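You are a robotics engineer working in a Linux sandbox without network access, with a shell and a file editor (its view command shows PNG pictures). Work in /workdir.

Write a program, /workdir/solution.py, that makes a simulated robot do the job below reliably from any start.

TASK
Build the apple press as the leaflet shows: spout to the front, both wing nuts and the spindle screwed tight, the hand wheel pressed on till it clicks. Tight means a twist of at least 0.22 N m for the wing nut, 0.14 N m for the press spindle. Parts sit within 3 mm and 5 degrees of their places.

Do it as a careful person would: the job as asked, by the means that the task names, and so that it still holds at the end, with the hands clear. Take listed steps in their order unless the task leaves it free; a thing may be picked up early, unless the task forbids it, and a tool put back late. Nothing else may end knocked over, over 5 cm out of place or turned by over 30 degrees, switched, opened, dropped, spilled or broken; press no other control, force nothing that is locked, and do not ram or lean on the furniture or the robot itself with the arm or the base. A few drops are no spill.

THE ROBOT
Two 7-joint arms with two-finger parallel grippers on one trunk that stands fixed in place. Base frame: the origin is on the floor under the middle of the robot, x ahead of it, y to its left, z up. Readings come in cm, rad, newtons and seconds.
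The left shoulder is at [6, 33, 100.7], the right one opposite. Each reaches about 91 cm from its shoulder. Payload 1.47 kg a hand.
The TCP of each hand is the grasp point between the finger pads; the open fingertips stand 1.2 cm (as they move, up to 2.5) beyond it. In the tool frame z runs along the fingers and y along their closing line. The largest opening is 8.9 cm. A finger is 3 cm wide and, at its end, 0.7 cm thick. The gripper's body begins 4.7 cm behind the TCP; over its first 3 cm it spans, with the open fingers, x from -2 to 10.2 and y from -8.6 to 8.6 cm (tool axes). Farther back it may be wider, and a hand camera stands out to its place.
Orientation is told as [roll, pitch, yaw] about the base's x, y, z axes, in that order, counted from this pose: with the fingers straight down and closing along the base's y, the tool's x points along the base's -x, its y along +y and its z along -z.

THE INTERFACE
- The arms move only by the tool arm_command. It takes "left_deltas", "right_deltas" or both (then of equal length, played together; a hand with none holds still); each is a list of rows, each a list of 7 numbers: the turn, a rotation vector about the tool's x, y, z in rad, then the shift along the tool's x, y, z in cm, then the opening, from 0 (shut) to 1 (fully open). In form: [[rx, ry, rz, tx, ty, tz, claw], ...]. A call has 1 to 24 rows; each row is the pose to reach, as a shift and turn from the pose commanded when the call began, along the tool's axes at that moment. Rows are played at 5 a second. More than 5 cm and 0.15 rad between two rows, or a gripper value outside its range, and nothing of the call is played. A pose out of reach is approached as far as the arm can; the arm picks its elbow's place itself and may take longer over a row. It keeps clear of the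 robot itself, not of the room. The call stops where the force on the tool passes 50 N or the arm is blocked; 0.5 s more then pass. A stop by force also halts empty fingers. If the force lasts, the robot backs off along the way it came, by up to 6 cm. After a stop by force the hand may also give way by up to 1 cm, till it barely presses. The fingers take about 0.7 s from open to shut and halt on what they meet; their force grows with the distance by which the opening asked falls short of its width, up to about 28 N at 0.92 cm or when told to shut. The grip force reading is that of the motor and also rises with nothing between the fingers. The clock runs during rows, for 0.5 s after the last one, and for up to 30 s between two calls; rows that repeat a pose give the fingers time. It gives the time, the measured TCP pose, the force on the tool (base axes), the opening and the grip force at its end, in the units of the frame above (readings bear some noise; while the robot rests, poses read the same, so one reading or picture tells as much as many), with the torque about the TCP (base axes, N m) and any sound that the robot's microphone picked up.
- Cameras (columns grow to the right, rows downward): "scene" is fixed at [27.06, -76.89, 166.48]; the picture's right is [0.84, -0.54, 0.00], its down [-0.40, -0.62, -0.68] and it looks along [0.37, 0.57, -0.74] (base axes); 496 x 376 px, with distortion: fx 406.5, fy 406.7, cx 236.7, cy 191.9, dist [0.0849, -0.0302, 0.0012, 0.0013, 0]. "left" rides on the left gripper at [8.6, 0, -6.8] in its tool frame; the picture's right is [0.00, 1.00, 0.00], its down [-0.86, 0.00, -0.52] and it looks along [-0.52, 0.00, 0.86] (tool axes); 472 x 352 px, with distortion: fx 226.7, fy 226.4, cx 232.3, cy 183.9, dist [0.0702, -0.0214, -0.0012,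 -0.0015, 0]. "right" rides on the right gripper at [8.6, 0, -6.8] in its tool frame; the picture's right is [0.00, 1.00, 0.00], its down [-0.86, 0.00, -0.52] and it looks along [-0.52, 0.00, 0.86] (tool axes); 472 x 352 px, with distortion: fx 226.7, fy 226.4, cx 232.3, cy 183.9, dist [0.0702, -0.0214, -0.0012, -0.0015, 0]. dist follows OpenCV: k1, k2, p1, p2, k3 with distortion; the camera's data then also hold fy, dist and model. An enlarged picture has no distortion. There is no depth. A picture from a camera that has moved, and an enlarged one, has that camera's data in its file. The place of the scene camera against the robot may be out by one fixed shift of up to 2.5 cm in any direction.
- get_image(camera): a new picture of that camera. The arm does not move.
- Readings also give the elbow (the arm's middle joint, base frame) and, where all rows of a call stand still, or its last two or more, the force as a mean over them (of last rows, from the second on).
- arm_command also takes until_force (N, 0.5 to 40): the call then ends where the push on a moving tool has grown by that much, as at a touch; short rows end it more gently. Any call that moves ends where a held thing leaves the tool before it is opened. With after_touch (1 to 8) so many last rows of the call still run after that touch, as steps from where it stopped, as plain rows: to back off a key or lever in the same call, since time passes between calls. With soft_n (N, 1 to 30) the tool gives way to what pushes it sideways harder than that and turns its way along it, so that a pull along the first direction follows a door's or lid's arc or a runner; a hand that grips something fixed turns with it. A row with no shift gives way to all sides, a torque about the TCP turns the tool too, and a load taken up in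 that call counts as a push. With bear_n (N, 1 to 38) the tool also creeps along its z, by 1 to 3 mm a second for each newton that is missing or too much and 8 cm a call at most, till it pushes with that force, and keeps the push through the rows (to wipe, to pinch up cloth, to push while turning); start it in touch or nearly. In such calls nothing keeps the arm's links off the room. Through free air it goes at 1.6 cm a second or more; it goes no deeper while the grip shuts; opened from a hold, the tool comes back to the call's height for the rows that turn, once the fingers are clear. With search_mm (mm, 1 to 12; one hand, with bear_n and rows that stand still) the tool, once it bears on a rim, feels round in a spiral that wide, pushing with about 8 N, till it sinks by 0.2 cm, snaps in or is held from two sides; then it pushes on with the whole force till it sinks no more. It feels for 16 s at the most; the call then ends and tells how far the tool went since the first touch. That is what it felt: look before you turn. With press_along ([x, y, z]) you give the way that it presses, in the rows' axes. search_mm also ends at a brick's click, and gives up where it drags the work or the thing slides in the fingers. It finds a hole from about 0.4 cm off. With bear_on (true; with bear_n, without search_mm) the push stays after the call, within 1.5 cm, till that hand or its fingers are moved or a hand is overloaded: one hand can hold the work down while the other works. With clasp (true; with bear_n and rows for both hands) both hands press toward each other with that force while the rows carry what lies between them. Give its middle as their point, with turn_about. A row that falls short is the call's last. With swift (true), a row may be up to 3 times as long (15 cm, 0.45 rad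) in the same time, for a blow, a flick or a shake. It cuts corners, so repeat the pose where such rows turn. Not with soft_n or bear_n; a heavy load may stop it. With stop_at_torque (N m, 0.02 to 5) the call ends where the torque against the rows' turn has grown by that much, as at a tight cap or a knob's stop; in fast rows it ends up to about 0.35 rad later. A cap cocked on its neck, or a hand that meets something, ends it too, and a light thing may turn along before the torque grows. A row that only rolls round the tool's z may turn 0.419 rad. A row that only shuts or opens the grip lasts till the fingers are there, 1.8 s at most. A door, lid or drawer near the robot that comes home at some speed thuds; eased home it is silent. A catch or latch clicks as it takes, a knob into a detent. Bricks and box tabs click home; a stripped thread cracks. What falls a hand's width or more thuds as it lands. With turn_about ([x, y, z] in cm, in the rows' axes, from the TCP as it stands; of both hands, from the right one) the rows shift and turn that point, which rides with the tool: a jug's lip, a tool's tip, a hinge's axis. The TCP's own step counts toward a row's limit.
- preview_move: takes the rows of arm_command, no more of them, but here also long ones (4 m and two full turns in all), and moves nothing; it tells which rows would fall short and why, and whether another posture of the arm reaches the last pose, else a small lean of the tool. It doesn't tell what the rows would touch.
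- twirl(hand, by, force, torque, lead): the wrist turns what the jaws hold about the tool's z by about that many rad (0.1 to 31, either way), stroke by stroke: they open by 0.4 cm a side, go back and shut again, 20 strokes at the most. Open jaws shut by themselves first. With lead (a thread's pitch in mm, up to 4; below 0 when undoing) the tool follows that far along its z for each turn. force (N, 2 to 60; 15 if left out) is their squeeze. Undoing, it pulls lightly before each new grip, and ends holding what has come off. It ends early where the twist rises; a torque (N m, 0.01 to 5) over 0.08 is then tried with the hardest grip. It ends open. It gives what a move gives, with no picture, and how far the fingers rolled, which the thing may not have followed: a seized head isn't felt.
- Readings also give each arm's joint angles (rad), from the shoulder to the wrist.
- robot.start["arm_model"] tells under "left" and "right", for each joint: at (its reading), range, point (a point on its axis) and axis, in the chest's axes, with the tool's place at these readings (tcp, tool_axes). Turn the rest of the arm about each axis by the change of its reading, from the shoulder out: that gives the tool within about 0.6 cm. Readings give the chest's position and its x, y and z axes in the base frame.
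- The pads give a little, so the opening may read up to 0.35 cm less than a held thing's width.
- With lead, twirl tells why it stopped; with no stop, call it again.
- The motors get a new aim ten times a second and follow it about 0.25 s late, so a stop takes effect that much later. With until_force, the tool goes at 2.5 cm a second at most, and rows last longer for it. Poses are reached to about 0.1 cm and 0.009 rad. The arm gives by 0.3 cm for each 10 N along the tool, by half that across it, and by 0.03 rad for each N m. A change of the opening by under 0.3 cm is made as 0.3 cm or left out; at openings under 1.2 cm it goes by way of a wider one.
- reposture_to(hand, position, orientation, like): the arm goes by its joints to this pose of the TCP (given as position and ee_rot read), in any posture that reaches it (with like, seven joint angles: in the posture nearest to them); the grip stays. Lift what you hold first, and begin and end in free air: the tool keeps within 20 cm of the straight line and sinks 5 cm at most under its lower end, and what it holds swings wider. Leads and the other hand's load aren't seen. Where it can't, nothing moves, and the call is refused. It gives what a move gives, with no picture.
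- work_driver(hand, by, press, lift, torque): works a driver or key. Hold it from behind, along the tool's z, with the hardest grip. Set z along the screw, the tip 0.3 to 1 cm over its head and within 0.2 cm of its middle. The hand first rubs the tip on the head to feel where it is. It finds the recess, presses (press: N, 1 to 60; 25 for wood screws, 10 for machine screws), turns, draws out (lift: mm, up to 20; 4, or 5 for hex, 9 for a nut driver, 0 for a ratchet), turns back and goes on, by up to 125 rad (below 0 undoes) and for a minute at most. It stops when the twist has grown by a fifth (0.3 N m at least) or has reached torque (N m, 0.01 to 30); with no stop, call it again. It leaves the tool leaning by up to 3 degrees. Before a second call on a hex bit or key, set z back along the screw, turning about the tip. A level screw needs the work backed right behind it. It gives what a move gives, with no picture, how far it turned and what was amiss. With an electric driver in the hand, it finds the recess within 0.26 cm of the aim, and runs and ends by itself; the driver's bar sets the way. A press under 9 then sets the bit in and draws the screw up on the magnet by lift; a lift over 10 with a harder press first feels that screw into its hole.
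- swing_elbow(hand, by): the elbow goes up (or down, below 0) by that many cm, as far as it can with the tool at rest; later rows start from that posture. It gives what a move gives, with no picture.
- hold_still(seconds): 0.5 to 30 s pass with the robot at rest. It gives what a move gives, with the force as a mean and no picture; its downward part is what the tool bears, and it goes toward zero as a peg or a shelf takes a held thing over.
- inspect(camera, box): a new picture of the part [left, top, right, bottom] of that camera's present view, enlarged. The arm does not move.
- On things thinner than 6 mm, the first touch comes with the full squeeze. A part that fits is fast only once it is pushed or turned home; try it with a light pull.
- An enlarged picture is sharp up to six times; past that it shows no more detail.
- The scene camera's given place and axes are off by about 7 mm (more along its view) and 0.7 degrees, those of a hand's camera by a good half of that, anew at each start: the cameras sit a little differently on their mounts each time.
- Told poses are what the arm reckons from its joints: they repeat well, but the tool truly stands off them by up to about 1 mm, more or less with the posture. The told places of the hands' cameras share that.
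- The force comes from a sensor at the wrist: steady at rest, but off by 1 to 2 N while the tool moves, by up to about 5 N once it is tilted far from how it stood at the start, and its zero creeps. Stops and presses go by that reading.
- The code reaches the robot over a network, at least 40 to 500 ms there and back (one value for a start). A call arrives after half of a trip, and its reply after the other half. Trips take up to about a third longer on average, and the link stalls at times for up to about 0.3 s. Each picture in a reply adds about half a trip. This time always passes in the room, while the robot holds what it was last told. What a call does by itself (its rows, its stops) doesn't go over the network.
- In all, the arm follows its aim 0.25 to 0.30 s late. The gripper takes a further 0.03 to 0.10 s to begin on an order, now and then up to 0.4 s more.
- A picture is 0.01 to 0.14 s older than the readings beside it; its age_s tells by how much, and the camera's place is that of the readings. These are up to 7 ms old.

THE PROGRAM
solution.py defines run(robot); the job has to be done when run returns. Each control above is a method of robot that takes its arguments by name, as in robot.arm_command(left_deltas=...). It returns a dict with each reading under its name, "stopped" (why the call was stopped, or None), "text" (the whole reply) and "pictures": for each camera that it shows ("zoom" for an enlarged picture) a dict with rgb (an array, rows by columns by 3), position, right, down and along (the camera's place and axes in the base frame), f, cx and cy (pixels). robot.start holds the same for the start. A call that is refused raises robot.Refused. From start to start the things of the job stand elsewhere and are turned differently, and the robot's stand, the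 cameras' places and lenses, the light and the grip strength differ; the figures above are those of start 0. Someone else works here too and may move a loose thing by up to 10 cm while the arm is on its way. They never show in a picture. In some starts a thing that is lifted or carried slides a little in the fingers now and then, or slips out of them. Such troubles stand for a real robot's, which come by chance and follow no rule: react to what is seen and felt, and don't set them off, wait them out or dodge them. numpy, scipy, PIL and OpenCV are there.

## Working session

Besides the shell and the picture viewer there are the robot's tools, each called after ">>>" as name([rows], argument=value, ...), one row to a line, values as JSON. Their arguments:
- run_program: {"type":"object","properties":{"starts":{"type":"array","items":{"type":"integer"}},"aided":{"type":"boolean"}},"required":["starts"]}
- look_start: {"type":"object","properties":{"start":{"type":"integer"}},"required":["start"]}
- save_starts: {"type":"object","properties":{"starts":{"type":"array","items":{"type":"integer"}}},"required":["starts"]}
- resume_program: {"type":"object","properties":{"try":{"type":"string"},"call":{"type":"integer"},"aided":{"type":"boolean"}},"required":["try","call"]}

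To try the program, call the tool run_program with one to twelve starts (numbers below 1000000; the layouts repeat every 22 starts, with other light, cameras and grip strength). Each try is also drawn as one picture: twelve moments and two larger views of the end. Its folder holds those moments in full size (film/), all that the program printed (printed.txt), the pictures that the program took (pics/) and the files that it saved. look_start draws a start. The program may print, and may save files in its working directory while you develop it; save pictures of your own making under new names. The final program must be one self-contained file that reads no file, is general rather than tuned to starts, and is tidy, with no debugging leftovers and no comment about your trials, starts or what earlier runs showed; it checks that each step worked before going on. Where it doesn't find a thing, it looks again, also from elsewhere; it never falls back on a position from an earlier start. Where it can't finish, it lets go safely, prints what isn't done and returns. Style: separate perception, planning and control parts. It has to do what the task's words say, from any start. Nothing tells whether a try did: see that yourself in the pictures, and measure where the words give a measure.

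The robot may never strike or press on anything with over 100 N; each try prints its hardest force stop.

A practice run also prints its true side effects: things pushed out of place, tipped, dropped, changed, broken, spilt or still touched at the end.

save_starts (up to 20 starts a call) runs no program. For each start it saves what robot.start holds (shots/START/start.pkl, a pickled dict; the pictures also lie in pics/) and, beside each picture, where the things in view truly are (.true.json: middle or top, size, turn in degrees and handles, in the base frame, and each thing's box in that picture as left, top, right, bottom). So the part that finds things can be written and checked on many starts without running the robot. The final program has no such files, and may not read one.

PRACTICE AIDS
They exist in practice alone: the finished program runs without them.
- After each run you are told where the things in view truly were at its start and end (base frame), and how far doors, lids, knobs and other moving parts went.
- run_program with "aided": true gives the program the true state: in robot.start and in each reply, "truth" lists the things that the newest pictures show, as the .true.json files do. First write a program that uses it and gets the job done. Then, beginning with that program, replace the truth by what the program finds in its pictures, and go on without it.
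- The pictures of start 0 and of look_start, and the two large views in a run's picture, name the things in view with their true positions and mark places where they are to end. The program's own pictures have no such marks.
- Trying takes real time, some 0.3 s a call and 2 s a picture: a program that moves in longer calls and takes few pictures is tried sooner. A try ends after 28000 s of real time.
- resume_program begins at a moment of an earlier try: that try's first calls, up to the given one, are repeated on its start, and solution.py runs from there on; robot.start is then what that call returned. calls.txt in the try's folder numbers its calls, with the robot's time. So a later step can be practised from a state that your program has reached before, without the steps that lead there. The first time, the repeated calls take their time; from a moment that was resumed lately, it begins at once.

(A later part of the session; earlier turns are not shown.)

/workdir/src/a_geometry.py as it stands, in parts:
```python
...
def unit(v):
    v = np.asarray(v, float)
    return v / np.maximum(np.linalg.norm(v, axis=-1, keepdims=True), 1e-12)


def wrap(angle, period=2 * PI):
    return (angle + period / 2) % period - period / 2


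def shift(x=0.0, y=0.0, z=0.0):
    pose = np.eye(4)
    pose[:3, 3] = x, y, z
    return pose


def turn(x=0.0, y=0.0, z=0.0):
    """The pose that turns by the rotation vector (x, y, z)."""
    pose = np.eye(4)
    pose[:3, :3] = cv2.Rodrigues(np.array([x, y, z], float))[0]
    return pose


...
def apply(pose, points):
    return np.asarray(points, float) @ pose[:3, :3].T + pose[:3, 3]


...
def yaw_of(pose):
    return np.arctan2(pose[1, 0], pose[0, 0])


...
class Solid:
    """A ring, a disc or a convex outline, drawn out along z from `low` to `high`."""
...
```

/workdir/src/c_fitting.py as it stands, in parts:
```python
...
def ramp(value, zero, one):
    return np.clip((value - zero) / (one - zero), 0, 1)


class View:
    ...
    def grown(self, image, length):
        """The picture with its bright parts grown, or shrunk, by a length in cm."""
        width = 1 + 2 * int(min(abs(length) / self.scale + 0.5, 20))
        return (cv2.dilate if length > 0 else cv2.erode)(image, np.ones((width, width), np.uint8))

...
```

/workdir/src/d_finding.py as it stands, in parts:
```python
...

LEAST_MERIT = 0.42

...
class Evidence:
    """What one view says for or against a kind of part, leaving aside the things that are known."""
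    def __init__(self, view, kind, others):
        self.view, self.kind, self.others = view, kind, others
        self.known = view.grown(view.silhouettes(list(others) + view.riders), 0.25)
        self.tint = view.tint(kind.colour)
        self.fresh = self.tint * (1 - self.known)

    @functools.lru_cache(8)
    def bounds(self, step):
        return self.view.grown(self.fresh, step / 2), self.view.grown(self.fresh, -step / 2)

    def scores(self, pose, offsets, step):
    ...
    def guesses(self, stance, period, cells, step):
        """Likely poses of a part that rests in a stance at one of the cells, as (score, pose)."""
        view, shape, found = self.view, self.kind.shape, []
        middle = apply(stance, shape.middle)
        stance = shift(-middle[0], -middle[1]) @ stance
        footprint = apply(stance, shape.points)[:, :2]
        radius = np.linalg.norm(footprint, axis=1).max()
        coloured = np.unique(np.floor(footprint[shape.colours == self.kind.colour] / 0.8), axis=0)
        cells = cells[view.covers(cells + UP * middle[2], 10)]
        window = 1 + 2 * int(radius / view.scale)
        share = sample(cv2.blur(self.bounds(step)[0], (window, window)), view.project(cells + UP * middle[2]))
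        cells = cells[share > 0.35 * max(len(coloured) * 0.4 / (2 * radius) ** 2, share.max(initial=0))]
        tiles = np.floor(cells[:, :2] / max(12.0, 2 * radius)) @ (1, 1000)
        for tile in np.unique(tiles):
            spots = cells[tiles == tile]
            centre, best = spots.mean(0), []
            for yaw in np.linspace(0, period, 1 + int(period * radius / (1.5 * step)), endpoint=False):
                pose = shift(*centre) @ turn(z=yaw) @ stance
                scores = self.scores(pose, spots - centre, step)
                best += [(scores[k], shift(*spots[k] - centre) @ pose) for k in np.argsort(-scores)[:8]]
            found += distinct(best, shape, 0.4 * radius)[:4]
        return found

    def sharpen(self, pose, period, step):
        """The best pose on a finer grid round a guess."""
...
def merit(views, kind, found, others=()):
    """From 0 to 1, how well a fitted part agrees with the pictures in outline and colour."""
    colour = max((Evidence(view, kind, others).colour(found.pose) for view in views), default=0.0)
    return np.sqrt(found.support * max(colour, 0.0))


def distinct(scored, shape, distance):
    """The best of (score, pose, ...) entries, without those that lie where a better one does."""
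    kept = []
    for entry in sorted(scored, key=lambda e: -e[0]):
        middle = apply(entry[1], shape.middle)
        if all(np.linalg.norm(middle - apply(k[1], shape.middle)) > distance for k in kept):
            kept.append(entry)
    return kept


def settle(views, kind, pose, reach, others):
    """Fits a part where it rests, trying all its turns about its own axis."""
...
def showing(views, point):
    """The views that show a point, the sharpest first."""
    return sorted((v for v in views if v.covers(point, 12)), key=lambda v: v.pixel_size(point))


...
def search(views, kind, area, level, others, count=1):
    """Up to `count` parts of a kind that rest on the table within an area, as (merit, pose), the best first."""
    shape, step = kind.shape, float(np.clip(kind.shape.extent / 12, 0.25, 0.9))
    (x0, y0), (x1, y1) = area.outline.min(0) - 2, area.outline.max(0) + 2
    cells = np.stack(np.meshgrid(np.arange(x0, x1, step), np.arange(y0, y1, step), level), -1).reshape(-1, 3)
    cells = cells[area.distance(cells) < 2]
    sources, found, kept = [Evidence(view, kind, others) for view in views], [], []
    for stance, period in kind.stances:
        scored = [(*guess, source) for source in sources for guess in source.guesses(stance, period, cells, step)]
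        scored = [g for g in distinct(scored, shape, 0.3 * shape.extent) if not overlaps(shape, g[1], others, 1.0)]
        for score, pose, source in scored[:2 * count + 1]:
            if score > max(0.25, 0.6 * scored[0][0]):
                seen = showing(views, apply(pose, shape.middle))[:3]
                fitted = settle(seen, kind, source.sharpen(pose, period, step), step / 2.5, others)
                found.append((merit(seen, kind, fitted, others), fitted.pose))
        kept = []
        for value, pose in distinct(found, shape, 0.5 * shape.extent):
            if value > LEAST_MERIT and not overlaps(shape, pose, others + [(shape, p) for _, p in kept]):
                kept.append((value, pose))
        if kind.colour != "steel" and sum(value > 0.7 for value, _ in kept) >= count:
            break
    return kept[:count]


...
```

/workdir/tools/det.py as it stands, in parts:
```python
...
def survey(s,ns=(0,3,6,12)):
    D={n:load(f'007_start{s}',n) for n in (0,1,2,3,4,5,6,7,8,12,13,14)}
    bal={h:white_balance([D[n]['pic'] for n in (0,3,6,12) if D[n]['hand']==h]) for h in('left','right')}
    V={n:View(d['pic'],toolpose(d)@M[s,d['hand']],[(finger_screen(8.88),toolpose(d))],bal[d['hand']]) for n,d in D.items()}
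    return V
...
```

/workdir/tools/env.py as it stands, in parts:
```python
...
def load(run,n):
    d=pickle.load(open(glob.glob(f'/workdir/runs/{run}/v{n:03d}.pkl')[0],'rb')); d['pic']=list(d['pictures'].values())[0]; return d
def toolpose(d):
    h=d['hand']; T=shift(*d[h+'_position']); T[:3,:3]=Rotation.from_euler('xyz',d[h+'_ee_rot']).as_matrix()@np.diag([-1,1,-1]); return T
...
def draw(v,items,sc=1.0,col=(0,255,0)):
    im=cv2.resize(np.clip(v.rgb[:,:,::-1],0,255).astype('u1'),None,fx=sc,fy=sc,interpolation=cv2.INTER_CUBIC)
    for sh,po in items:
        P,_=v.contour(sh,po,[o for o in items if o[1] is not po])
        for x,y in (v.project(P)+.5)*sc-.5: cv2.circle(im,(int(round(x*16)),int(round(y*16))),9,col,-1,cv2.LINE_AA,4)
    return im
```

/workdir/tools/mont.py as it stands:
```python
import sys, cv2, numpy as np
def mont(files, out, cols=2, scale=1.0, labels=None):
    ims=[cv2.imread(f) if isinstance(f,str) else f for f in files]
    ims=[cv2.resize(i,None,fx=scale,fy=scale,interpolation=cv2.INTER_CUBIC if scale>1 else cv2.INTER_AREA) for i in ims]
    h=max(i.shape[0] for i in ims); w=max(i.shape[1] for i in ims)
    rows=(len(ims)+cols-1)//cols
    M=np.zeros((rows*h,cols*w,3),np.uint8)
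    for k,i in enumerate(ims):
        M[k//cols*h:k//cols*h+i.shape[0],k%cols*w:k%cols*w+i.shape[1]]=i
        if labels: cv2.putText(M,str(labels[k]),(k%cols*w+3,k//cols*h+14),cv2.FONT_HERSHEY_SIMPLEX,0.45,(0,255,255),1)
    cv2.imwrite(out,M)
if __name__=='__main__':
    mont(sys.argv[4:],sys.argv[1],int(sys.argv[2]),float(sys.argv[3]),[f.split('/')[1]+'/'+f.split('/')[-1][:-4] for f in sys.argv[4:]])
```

View /workdir/v/a.png

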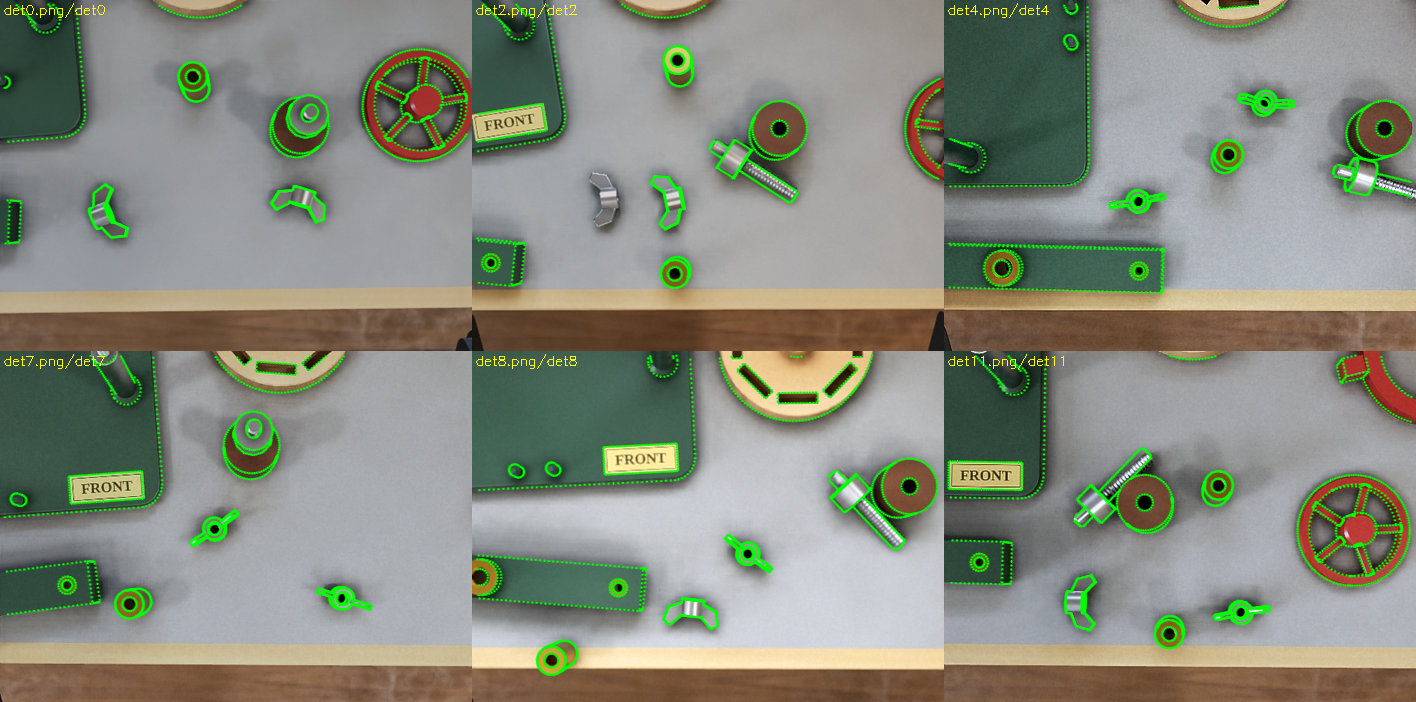

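```bash
cd /workdir; python3 - <<'E'
s=open('src/d_finding.py').read()
s=s.replace('''        self.fresh = self.tint * (1 - self.known)

    @functools.lru_cache(8)
    def bounds(self, step):
        return self.view.grown(self.fresh, step / 2), self.view.grown(self.fresh, -step / 2)
''','''        self.fresh, self._bounds = self.tint * (1 - self.known), {}

    def bounds(self, step):
        if step not in self._bounds:
            self._bounds[step] = self.view.grown(self.fresh, step / 2), self.view.grown(self.fresh, -step / 2)
        return self._bounds[step]
''')
s=s.replace("np.argsort(-scores)[:8]]","np.argsort(-scores)[:12]]").replace("found += distinct(best, shape, 0.4 * radius)[:4]","found += distinct(best[:], shape, 0.4 * radius, 6)")
s=s.replace("distinct(best[:],","distinct(best,")
s=s.replace('''def distinct(scored, shape, distance):''','''def distinct(scored, shape, distance, most=12):''')
s=s.replace("        if all(np.linalg.norm(middle - apply(k[1], shape.middle)) > distance for k in kept):\n            kept.append(entry)\n","        if all(np.linalg.norm(middle - apply(k[1], shape.middle)) > distance for k in kept):\n            kept.append(entry)\n        if len(kept) == most:\n            break\n")
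s=s.replace("scored[:2 * count + 1]","scored[:3 * count + 1]")
s=s.replace("LEAST_MERIT = 0.42","LEAST_MERIT = 0.48")
open('src/d_finding.py','w').write(s)
E
python3 tools/det.py o 0 1 2 3 4 5 & python3 tools/det.py o 6 7 8 9 10 11; wait
```

```text
0 26s 4  base 0.81(4s) beam 0.90(2s) pan 0.80 disc 0.92 hoop 0.89 wheel 0.88 plate 0.89 rack 0.86 stave 0.91 0.91 0.91 0.92 0.97 1.00 0.92 0.99 holder 0.61 spacer 0.93 0.90 spindle 0.84 nut 0.72L 0.68L(12s)
6 30s 4  base 0.80(4s) beam 0.90(2s) pan 0.87 disc 0.88 hoop 0.89 wheel 0.86 plate 0.84 rack 0.89 stave 0.97 0.96 1.00 0.95 1.00 0.97 0.98 0.95 holder 0.90 spacer 0.93 0.85 spindle 0.57L(10s) nut 0.80 0.72(6s)
1 15s 4  base 0.80(3s) beam 0.92 pan 0.67 disc 0.92 hoop 0.89 wheel 0.88 plate 0.86 rack 0.88 stave 0.95 0.88 0.96 0.96 0.98 0.96 1.00 1.00 holder 0.73 spacer 0.95 0.88 spindle 0.83 nut 0.75 0.69(5s)
7 17s 4  base 0.83(3s) beam 0.85 pan 0.92 disc 0.91 hoop 0.90 wheel 0.88 plate 0.88 rack 0.89 stave 0.88 0.87 0.94 0.91 0.95 0.89 0.99 0.98 holder 0.62 spacer 0.94 0.92 spindle 0.82 nut 0.70 0.69(7s)
2 32s 5  base 0.83(4s) beam 0.91 pan 0.80 disc 0.89 hoop 0.89 wheel 0.86 plate 0.83 rack 0.85 stave 0.89 0.91 0.94 0.98 0.96 0.99 0.97 0.96 holder 0.95 spacer 0.92 0.85 spindle 0.64L(10s) nut!!MISSING 0.72L(11s)
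8 34s 4  base 0.78(4s) beam 0.89(2s) pan 0.77 disc 0.89 hoop 0.88 wheel 0.88 plate 0.81 rack 0.85(2s) stave 0.92 0.97 0.95 0.95 0.96 0.96 0.95 0.97 holder 0.91 spacer 0.88 0.85 spindle 0.56L(10s) nut 0.72L 0.68(9s)
3 22s 4  base 0.80(4s) beam 0.86(2s) pan 0.88 disc 0.91 hoop 0.88 wheel 0.87 plate 0.81 rack 0.87 stave 0.92 0.92 0.95 0.95 0.99 0.94 0.98 0.98 holder 0.78 spacer 0.91 0.84 spindle 0.80 nut 0.72 0.71L(10s)
9 34s 4  base 0.78(4s) beam 0.88 pan 0.91(2s) disc 0.91 hoop 0.89 wheel 0.87 plate 0.85 rack 0.86(2s) stave 0.98 0.98 0.99 0.97 0.99 1.00 0.99 0.99 holder 0.95 spacer 0.89 0.87 spindle 0.52L(11s) nut 0.72L 0.62(9s)
4 33s 4  base 0.83(4s) beam 0.88 pan 0.87 disc 0.93 hoop 0.91 wheel 0.86 plate 0.81 rack 0.87(2s) stave 0.86 0.97 0.89 0.95 0.94 0.97 0.95 0.98 holder 0.95 spacer 0.91 0.88 spindle 0.55L(12s) nut 0.80 0.73(8s)
10 19s 5  base 0.83(3s) beam 0.89 pan 0.91 disc 0.93 hoop 0.92 wheel 0.88 plate 0.85 rack 0.88(2s) stave 0.89 0.91 0.94 0.93 0.97 0.94 1.00 1.00 holder 0.70 spacer 0.89 0.73 spindle 0.78 nut 0.74 0.73L(7s)
5 29s 4  base 0.84(4s) beam 0.92(2s) pan 0.91 disc 0.93 hoop 0.93 wheel 0.87 plate 0.81 rack 0.82 stave 0.96 0.90 0.95 0.92 0.96 0.97 0.99 0.97 holder 0.63 spacer 0.87 0.85 spindle 0.79 nut!!MISSING 0.69L(14s)
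11 30s 4  base 0.77(4s) beam 0.92(2s) pan 0.77 disc 0.91 hoop 0.90 wheel 0.87 plate 0.80 rack 0.76 stave 0.89 0.90 ERR0.6 0.89 0.89 ERR0.4 0.99 1.00 1.00 0.94 holder 0.92 spacer 0.89 0.87 spindle 0.62L(11s) nut 0.76 0.76L(7s)
```

```bash
cd /workdir; cat > /tmp/p.py <<'E'
__name__='x'
exec(open('/workdir/tools/det.py').read())
ims=[]
for s in (2,5):
    V=survey(s); W,o=pickle.load(open(f'v/world{s}.pkl','rb')); area=Solid('table',0,74,outline=o)
    oth=[(KINDS[k].shape,p) for k,p in W if k!='nut']; K=KINDS['nut']; step=.25
    cells=np.stack(np.meshgrid(np.arange(50,70,step),np.arange(-50,-15,step),74.),-1).reshape(-1,3)
    for n in (1,4):
      E=Evidence(V[n],K,oth)
      for st,per in K.stances[1:]:
        for sc,p in E.guesses(st,per,cells,step)[:5]:
            seen=showing(list(V.values()),apply(p,K.shape.middle))[:3]
            q=E.sharpen(p,per,step); f=settle(seen,K,q,step/2.5,oth)
            print(s,n,round(sc,2),apply(p,K.shape.middle),round(yaw_of(p)/DEG),round(yaw_of(q)/DEG),round(f.support,2),round(merit(seen,K,f,oth),2))
      ims+=[cv2.cvtColor((E.fresh*255).astype('u1'),8)]
    ims+=[draw(V[4],[])]
mont(ims,'v/a.png',3,.8)
E
python3 /tmp/p.py | cut -c1-250
```

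```text
2 1 0.77 [ 58.25 -27.5   74.9 ] 180 -175 0.53 0.66
2 1 0.56 [ 59.75 -27.75  74.9 ] 36 36 0.21 0.38
2 1 0.52 [ 57.  -28.5  74.9] -72 -72 0.21 0.35
2 1 0.49 [ 57.25 -27.25  74.9 ] 135 137 0.23 0.36
2 1 0.48 [ 59.25 -26.75  74.9 ] -162 -164 0.18 0.32
2 4 0.79 [ 58.75 -28.    74.9 ] -153 -158 0.29 0.45
2 4 0.77 [ 58.25 -33.    74.9 ] -171 -169 0.6 0.68
2 4 0.73 [ 57.75 -28.    74.9 ] 180 -173 0.23 0.39
2 4 0.71 [ 59.25 -33.    74.9 ] -135 -142 0.23 0.41
2 4 0.68 [ 57.25 -33.25  74.9 ] 171 169 0.2 0.36
5 1 0.78 [ 55.75 -25.75  74.9 ] 36 31 0.54 0.67
5 1 0.67 [ 56.75 -25.25  74.9 ] -45 -45 0.2 0.35
5 1 0.63 [ 54.75 -26.    74.9 ] 81 79 0.21 0.39
5 1 0.63 [ 55.75 -24.75  74.9 ] 27 29 0.18 0.31
5 1 0.49 [ 54.75 -27.    74.9 ] 90 85 0.33 0.41
5 4 0.69 [ 56.  -25.5  74.9] 27 29 0.54 0.68
5 4 0.55 [ 55.5 -26.5  74.9] 36 29 0.23 0.39
5 4 0.54 [ 54.5  -26.75  74.9 ] 108 101 0.19 0.35
5 4 0.51 [ 57.  -25.   74.9] -45 -38 0.25 0.41
5 4 0.49 [ 55.   -25.25  74.9 ] -54 -59 0.2 0.33
```

View /workdir/v/a.png

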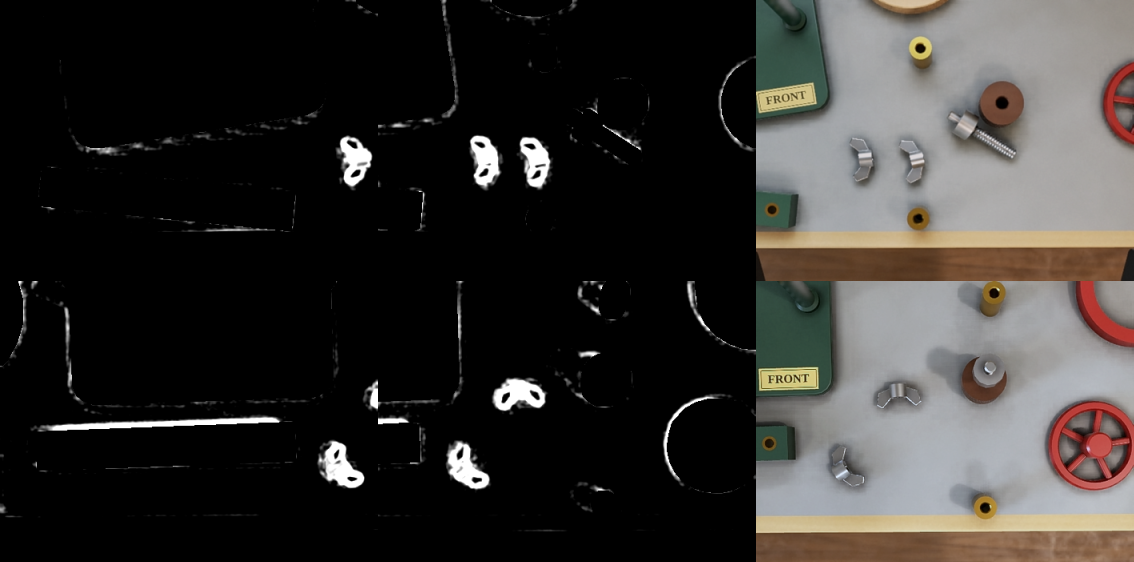

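```bash
cd /workdir; python3 - <<'E'
s=open('src/d_finding.py').read()
s=s.replace("np.clip(kind.shape.extent / 12, 0.25, 0.9)","np.clip(kind.shape.extent / 15, 0.16, 0.9)")
s=s.replace("+ view.riders), 0.25)","+ view.riders), 0.4)")
s=s.replace("share > 0.35 * max(len(coloured) * 0.4 / (2 * radius) ** 2, share.max(initial=0))","share > max(len(coloured) * 0.2 / (2 * radius) ** 2, 0.35 * share.max(initial=0))")
s=s.replace("np.argsort(-scores)[:12]]","np.argsort(-scores)[:40:2]]")
open('src/d_finding.py','w').write(s)
E
python3 tools/det.py o 0 1 2 3 4 5 > /tmp/d1 2>&1 & python3 tools/det.py o 6 7 8 9 10 11 > /tmp/d2 2>&1; wait; cat /tmp/d1 /tmp/d2 | sed -E 's/stave( [01]\.[0-9]+)+/stave../'
```

```text
0 16s 4  base 0.81(2s) beam 0.89 pan 0.81 disc 0.92 hoop 0.89 wheel 0.88 plate 0.89 rack 0.86 stave.. holder 0.61 spacer 0.93 0.90 spindle 0.85 nut 0.72L 0.68L(6s)
1 19s 4  base 0.80(3s) beam 0.92 pan 0.69 disc 0.92 hoop 0.89 wheel 0.88 plate 0.86 rack 0.88 stave.. holder 0.73 spacer 0.94 0.88 spindle 0.82 nut 0.76 0.70(9s)
2 32s 5  base 0.83(4s) beam 0.91 pan 0.80 disc 0.89 hoop 0.89 wheel 0.86 plate 0.83 rack 0.85(2s) stave.. holder 0.95 spacer 0.92 0.85 spindle 0.64L(7s) nut 0.72L 0.66L(12s)
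3 19s 4  base 0.80(3s) beam 0.86 pan 0.88 disc 0.91 hoop 0.88 wheel 0.87 plate 0.81 rack 0.87 stave.. holder 0.79 spacer 0.91 0.84 spindle 0.80 nut 0.71 0.70L(8s)
4 40s 4  base 0.83(3s) beam 0.88(3s) pan 0.87(2s) disc 0.93 hoop 0.91 wheel 0.86 plate 0.81 rack 0.87(3s) stave.. holder 0.95 spacer 0.91 0.88 spindle 0.56L(10s) nut 0.80 0.73(16s)
5 31s 4  base 0.84(4s) beam 0.92(2s) pan 0.91 disc 0.93 hoop 0.93 wheel 0.87 plate 0.81 rack 0.81(2s) stave.. holder 0.63 spacer 0.87 0.85 spindle 0.80 nut 0.69L 0.58L(18s)
6 24s 4  base 0.80(2s) beam 0.90 pan 0.87 disc 0.88 hoop 0.89 wheel 0.86 plate 0.84 rack 0.89(2s) stave.. holder 0.90 spacer 0.93 0.85 spindle 0.57L(6s) nut 0.79 0.71(7s)
7 21s 4  base 0.83(2s) beam 0.85(2s) pan 0.92 disc 0.91 hoop 0.90 wheel 0.88 plate 0.87 rack 0.89 stave.. holder 0.62 spacer 0.94 0.92 spindle 0.82 nut 0.70 0.69(10s)
8 32s 4  base 0.78(4s) beam 0.89(2s) pan 0.77(2s) disc 0.89 hoop 0.88 wheel 0.88 plate 0.81 rack 0.85(3s) stave.. holder 0.91 spacer 0.88 0.85 spindle 0.56L(7s) nut 0.71L 0.68(9s)
9 24s 4  base 0.78(2s) beam 0.88 pan 0.91 disc 0.91 hoop 0.89 wheel 0.87 plate 0.85 rack 0.86(2s) stave.. holder 0.95 spacer 0.89 0.87 spindle 0.54L(6s) nut 0.72L 0.63(7s)
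10 23s 5  base 0.83(3s) beam 0.89(3s) pan 0.91 disc 0.93 hoop 0.92 wheel 0.87 plate 0.86 rack 0.88(2s) stave.. holder 0.70 spacer 0.89 0.73 spindle 0.79 nut 0.74 0.73L(9s)
11 33s 4  base 0.77(4s) beam 0.92(3s) pan 0.77 disc 0.91 hoop 0.90 wheel 0.87 plate 0.79 rack 0.73(3s) stave.. ERR0.6 0.89 0.89 ERR0.4 0.99 1.00 1.00 0.94 holder 0.92 spacer 0.89 0.87 spindle 0.62L(9s) nut 0.76 0.76L(9s)
```

```bash
cd /workdir
cat > src/e_kinematics.py <<'E'


# ======================================================================================
# Planning: the arm's kinematics
# ======================================================================================

def frame(position, axes):
    pose = shift(*position)
    pose[:3, :3] = Rotation.from_matrix(np.transpose(axes)).as_matrix()
    return pose


def shifted(poses, offsets):
    """Poses moved by offsets in the base frame; both broadcast."""
    shape = np.broadcast_shapes(poses.shape[:-2], np.shape(offsets)[:-1])
    moved = np.broadcast_to(poses, shape + (4, 4)).copy()
    moved[..., :3, 3] += offsets
    return moved


def carried(poses, balls):
    """Balls (x, y, z, radius) that are given in the tool frame, for each of many tool poses."""
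    centres = balls[:, :3] @ poses[..., :3, :3].swapaxes(-1, -2) + poses[..., None, :3, 3]
    return np.concatenate([centres, np.broadcast_to(balls[:, 3:], centres.shape[:-1] + (1,))], -1)


class Arm:
    """Forward and inverse kinematics of one arm, for many postures at once."""

    STRAIGHTEST_ELBOW = 2.43
    KEEP_NEAR_ZERO = np.array([0, 0, 0.6, 0, 0.15, 0, 0])

    def __init__(self, model, chest):
        self.rest = np.array(model["at"])
        self.low, self.high = (np.array(model["range"]) + (0.1, -0.1)).T
        self.low[3], self.high[3], self.high[5] = 0.5, self.STRAIGHTEST_ELBOW, 2.3
        self.points, self.axes = apply(chest, model["point"]), unit(model["axis"]) @ chest[:3, :3].T
        self.tool = chest @ frame(model["tcp"], model["tool_axes"])
        self.shoulder = self.points[0]
        self.crosses = np.array([np.cross(np.eye(3), axis) for axis in self.axes])

    def chain(self, joints):
        """Per posture: the tool's pose, a point on each joint's axis and the direction of that axis."""
        count = len(joints)
        rotation, offset = np.tile(np.eye(3), (count, 1, 1)), np.zeros((count, 3))
        points, axes = np.empty((count, 7, 3)), np.empty((count, 7, 3))
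        for k, cross in enumerate(self.crosses):
            points[:, k], axes[:, k] = rotation @ self.points[k] + offset, rotation @ self.axes[k]
            angle = (joints[:, k] - self.rest[k])[:, None, None]
            rotation = rotation @ (np.eye(3) + np.sin(angle) * cross + (1 - np.cos(angle)) * (cross @ cross))
            offset = points[:, k] - rotation @ self.points[k]
        tools = np.tile(EYE, (count, 1, 1))
        tools[:, :3, :3], tools[:, :3, 3] = rotation @ self.tool[:3, :3], rotation @ self.tool[:3, 3] + offset
        return tools, points, axes

    def seeds(self, poses):
        wrists = poses[:, :3, 3] - 25 * poses[:, :3, 2] - self.shoulder
        bearing = np.arctan2(wrists[:, 1], wrists[:, 0])
        outward = np.cos(bearing) * poses[:, 0, 2] + np.sin(bearing) * poses[:, 1, 2]
        joints = np.tile([0, 0.3, 0, 1.7, 0, 0, 0.0], (len(poses), 1))
        joints[:, 0], joints[:, 5] = bearing * self.axes[0, 2], 1.4 - np.arctan2(outward, -poses[:, 2, 2])
        tools, _, axes = self.chain(joints)
        have, want = tools[:, :3, 0], poses[:, :3, 0]
        joints[:, 6] = np.arctan2((np.cross(have, want) * axes[:, 6]).sum(1), (have * want).sum(1))
        return joints

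    def solve(self, poses, seeds=None):
        """Postures for tool poses, with the elbow up, and which of them are good. Given seeds, it stays near them."""
        poses = poses.reshape(-1, 4, 4)
        fresh = seeds is None
        joints = self.seeds(poses) if fresh else np.array(np.broadcast_to(seeds, (len(poses), 7)))
        miss = np.full(len(poses), np.inf)
        active = np.flatnonzero(np.linalg.norm(poses[:, :3, 3] - 24.7 * poses[:, :3, 2] - self.shoulder, axis=1) < 73)
        for round_ in range(24 if fresh else 12):
            if not len(active):
                break
            tools, points, axes = self.chain(joints[active])
            turned = poses[active, :3, :3] @ tools[:, :3, :3].swapaxes(1, 2)
            error = np.hstack([(poses[active, :3, 3] - tools[:, :3, 3]) / 30, Rotation.from_matrix(turned).as_rotvec()])
            miss[active] = np.linalg.norm(error, axis=1)
            jacobian = np.concatenate([np.cross(axes, tools[:, None, :3, 3] - points) / 30, axes], 2)
            bias = -self.KEEP_NEAR_ZERO * joints[active] * (fresh and round_ < 14)
            error -= (bias[:, None] @ jacobian)[:, 0]
            step = bias + (jacobian @ np.linalg.solve(jacobian.swapaxes(1, 2) @ jacobian + 4e-4 * np.eye(6), error[..., None]))[..., 0]
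            largest = np.abs(step).max(1)
            joints[active] += step * np.minimum(1, 0.45 / (largest + 1e-9))[:, None]
            joints[active, 3] = np.minimum(joints[active, 3], self.STRAIGHTEST_ELBOW + 0.1)
            active = active[(largest > 0.01) | (miss[active] > 1e-3)]
        if fresh:
            joints[:, 6] = wrap(joints[:, 6])
        return joints, (miss < 4e-3) & (joints > self.low).all(1) & (joints < self.high).all(1)

    def strain(self, joints):
        """How awkward postures are: stretched, twisted, or near a limit or the wrist's dead point."""
        size = np.abs(joints)
        return (1.5 * ramp(size[:, 3], 2.1, self.STRAIGHTEST_ELBOW) + 1.2 * ramp(size[:, 6], 2.3, 3.0) + 0.05 * size[:, 6]
                + 0.6 * size[:, 2] + 0.3 * size[:, 4] + 0.5 * ramp(size[:, 5], 0.25, 0.0))

    def forearm(self, joints):
        """Balls that cover the forearm and the wrist."""
        _, points, axes = self.chain(joints)
        wrist = points[:, 5]
        back = axes[:, 4] * np.sign(((points[:, 3] - wrist) * axes[:, 4]).sum(1, keepdims=True))
        centres = np.stack([wrist + length * back for length in (0, 6, 12, 18, 24)], 1)
        return np.concatenate([centres, np.broadcast_to([[6.5], [6], [5.5], [5.5], [5.5]], (len(joints), 5, 1))], 2)
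E
cat > /tmp/p.py <<'E'
exec(open('/workdir/tools/env.py').read())
for s in (0,3,7):
    st=pickle.load(open(f'shots/{s}/start.pkl','rb')); chest=frame(st['chest position'],st['chest axes'])
    A={h:Arm(st['arm_model'][h],chest) for h in('left','right')}
    for h in A:
        D=[load(f'007_start{s}',n) for n in range(28)]; D=[d for d in D if d['hand']==h]
        q=np.array([d[h+'_joint angles'] for d in D]); T=np.array([toolpose(d) for d in D])
        F=A[h].chain(q)[0]; t=time.time(); qs,ok=A[h].solve(T); t=time.time()-t
        print(s,h,'fk err',np.abs(F-T)[:,:3,3].max().round(3),np.abs(F-T)[:,:3,:3].max().round(4),ok.mean(),round(t,3),A[h].shoulder)
    if s==0:
        for a,b in list(zip(q,qs))[::3]: print(a,b)
# reach table
a=A['right']
for z in (76,85,94,99):
  line=''
  for tilt in (-30,0,15,30,45,60):
    rs=np.arange(40,95,.5); P=np.array([shift(6+r,-33,z)@turn(z=PI)@turn(y=tilt*DEG)@turn(y=PI) for r in rs]); q,ok=a.solve(P); line+=f' {tilt}:{rs[ok].min()}-{rs[ok].max()}({ok.sum()/2})'
  print(z,line)
rng=np.random.default_rng(0); P=np.array([shift(*rng.uniform((50,-60,76),(80,10,95)))@turn(*rng.normal(0,.4,2),0)@turn(z=rng.uniform(-PI,PI))@turn(y=PI) for _ in range(2000)])
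t=time.time(); q,ok=a.solve(P); print(time.time()-t,ok.mean(),np.percentile(np.abs(q[ok]),[50,90,100],axis=0))
E
python3 /tmp/p.py
```

```text
0 left fk err 0.1 0.0027 1.0 0.002 [  6.    32.99 100.7 ]
0 right fk err 0.133 0.0033 1.0 0.004 [  6.   -33.01 100.7 ]
[ 0.363 -0.208  0.171  2.009 -0.309  0.881  0.677] [ 0.547 -0.202  0.005  2.004 -0.357  0.894  0.711]
[-0.072 -0.422 -0.007  2.225  0.049  0.798 -0.099] [-0.079 -0.423  0.001  2.227  0.056  0.797 -0.104]
[-0.243 -0.138 -0.358  1.929  0.321  0.906 -0.752] [-0.63  -0.126  0.003  1.923  0.39   0.925 -0.798]
[-0.899  0.311  0.562  1.838  0.63   0.278 -0.974] [-0.502  0.277  0.119  1.808  0.879  0.357 -1.132]
[ 0.016  0.086  0.     2.044 -0.007  0.464  0.019] [ 0.018  0.087 -0.001  2.043 -0.007  0.464  0.02 ]
[-0.108  0.641  0.227  1.08   0.044  1.351 -1.162] [ 0.01   0.632  0.027  1.08   0.169  1.358 -1.222]
3 left fk err 0.092 0.0024 1.0 0.003 [  6.017  32.989 100.7  ]
3 right fk err 0.097 0.0022 1.0 0.006 [  6.003 -33.011 100.7  ]
7 left fk err 0.112 0.0017 1.0 0.003 [  5.997  32.999 100.71 ]
7 right fk err 0.098 0.0024 1.0 0.005 [  5.983 -33.001 100.71 ]
76  -30:40.0-59.0(19.5) 0:42.5-72.0(30.0) 15:48.5-78.0(30.0) 30:53.0-83.0(30.5) 45:55.0-86.0(31.5) 60:54.5-87.0(33.0)
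85  -30:40.0-58.0(18.5) 0:41.0-71.5(31.0) 15:48.0-78.0(30.5) 30:53.5-83.5(30.5) 45:57.5-87.5(30.5) 60:58.5-89.0(31.0)
94  -30:40.0-56.0(16.5) 0:40.0-69.5(30.0) 15:45.0-76.5(32.0) 30:52.0-82.5(31.0) 45:57.0-87.0(30.5) 60:60.0-89.5(30.0)
99  -30:40.0-54.5(15.0) 0:40.0-68.0(28.5) 15:42.0-75.0(33.5) 30:50.0-81.5(32.0) 45:56.0-86.5(31.0) 60:59.5-89.5(30.5)
0.07402372360229492 0.658 [[0.292 0.61  0.062 1.624 0.322 0.957 1.471]
 [0.641 1.01  0.175 2.152 0.864 1.526 2.627]
 [1.474 1.762 1.249 2.427 2.25  2.135 2.953]]
```

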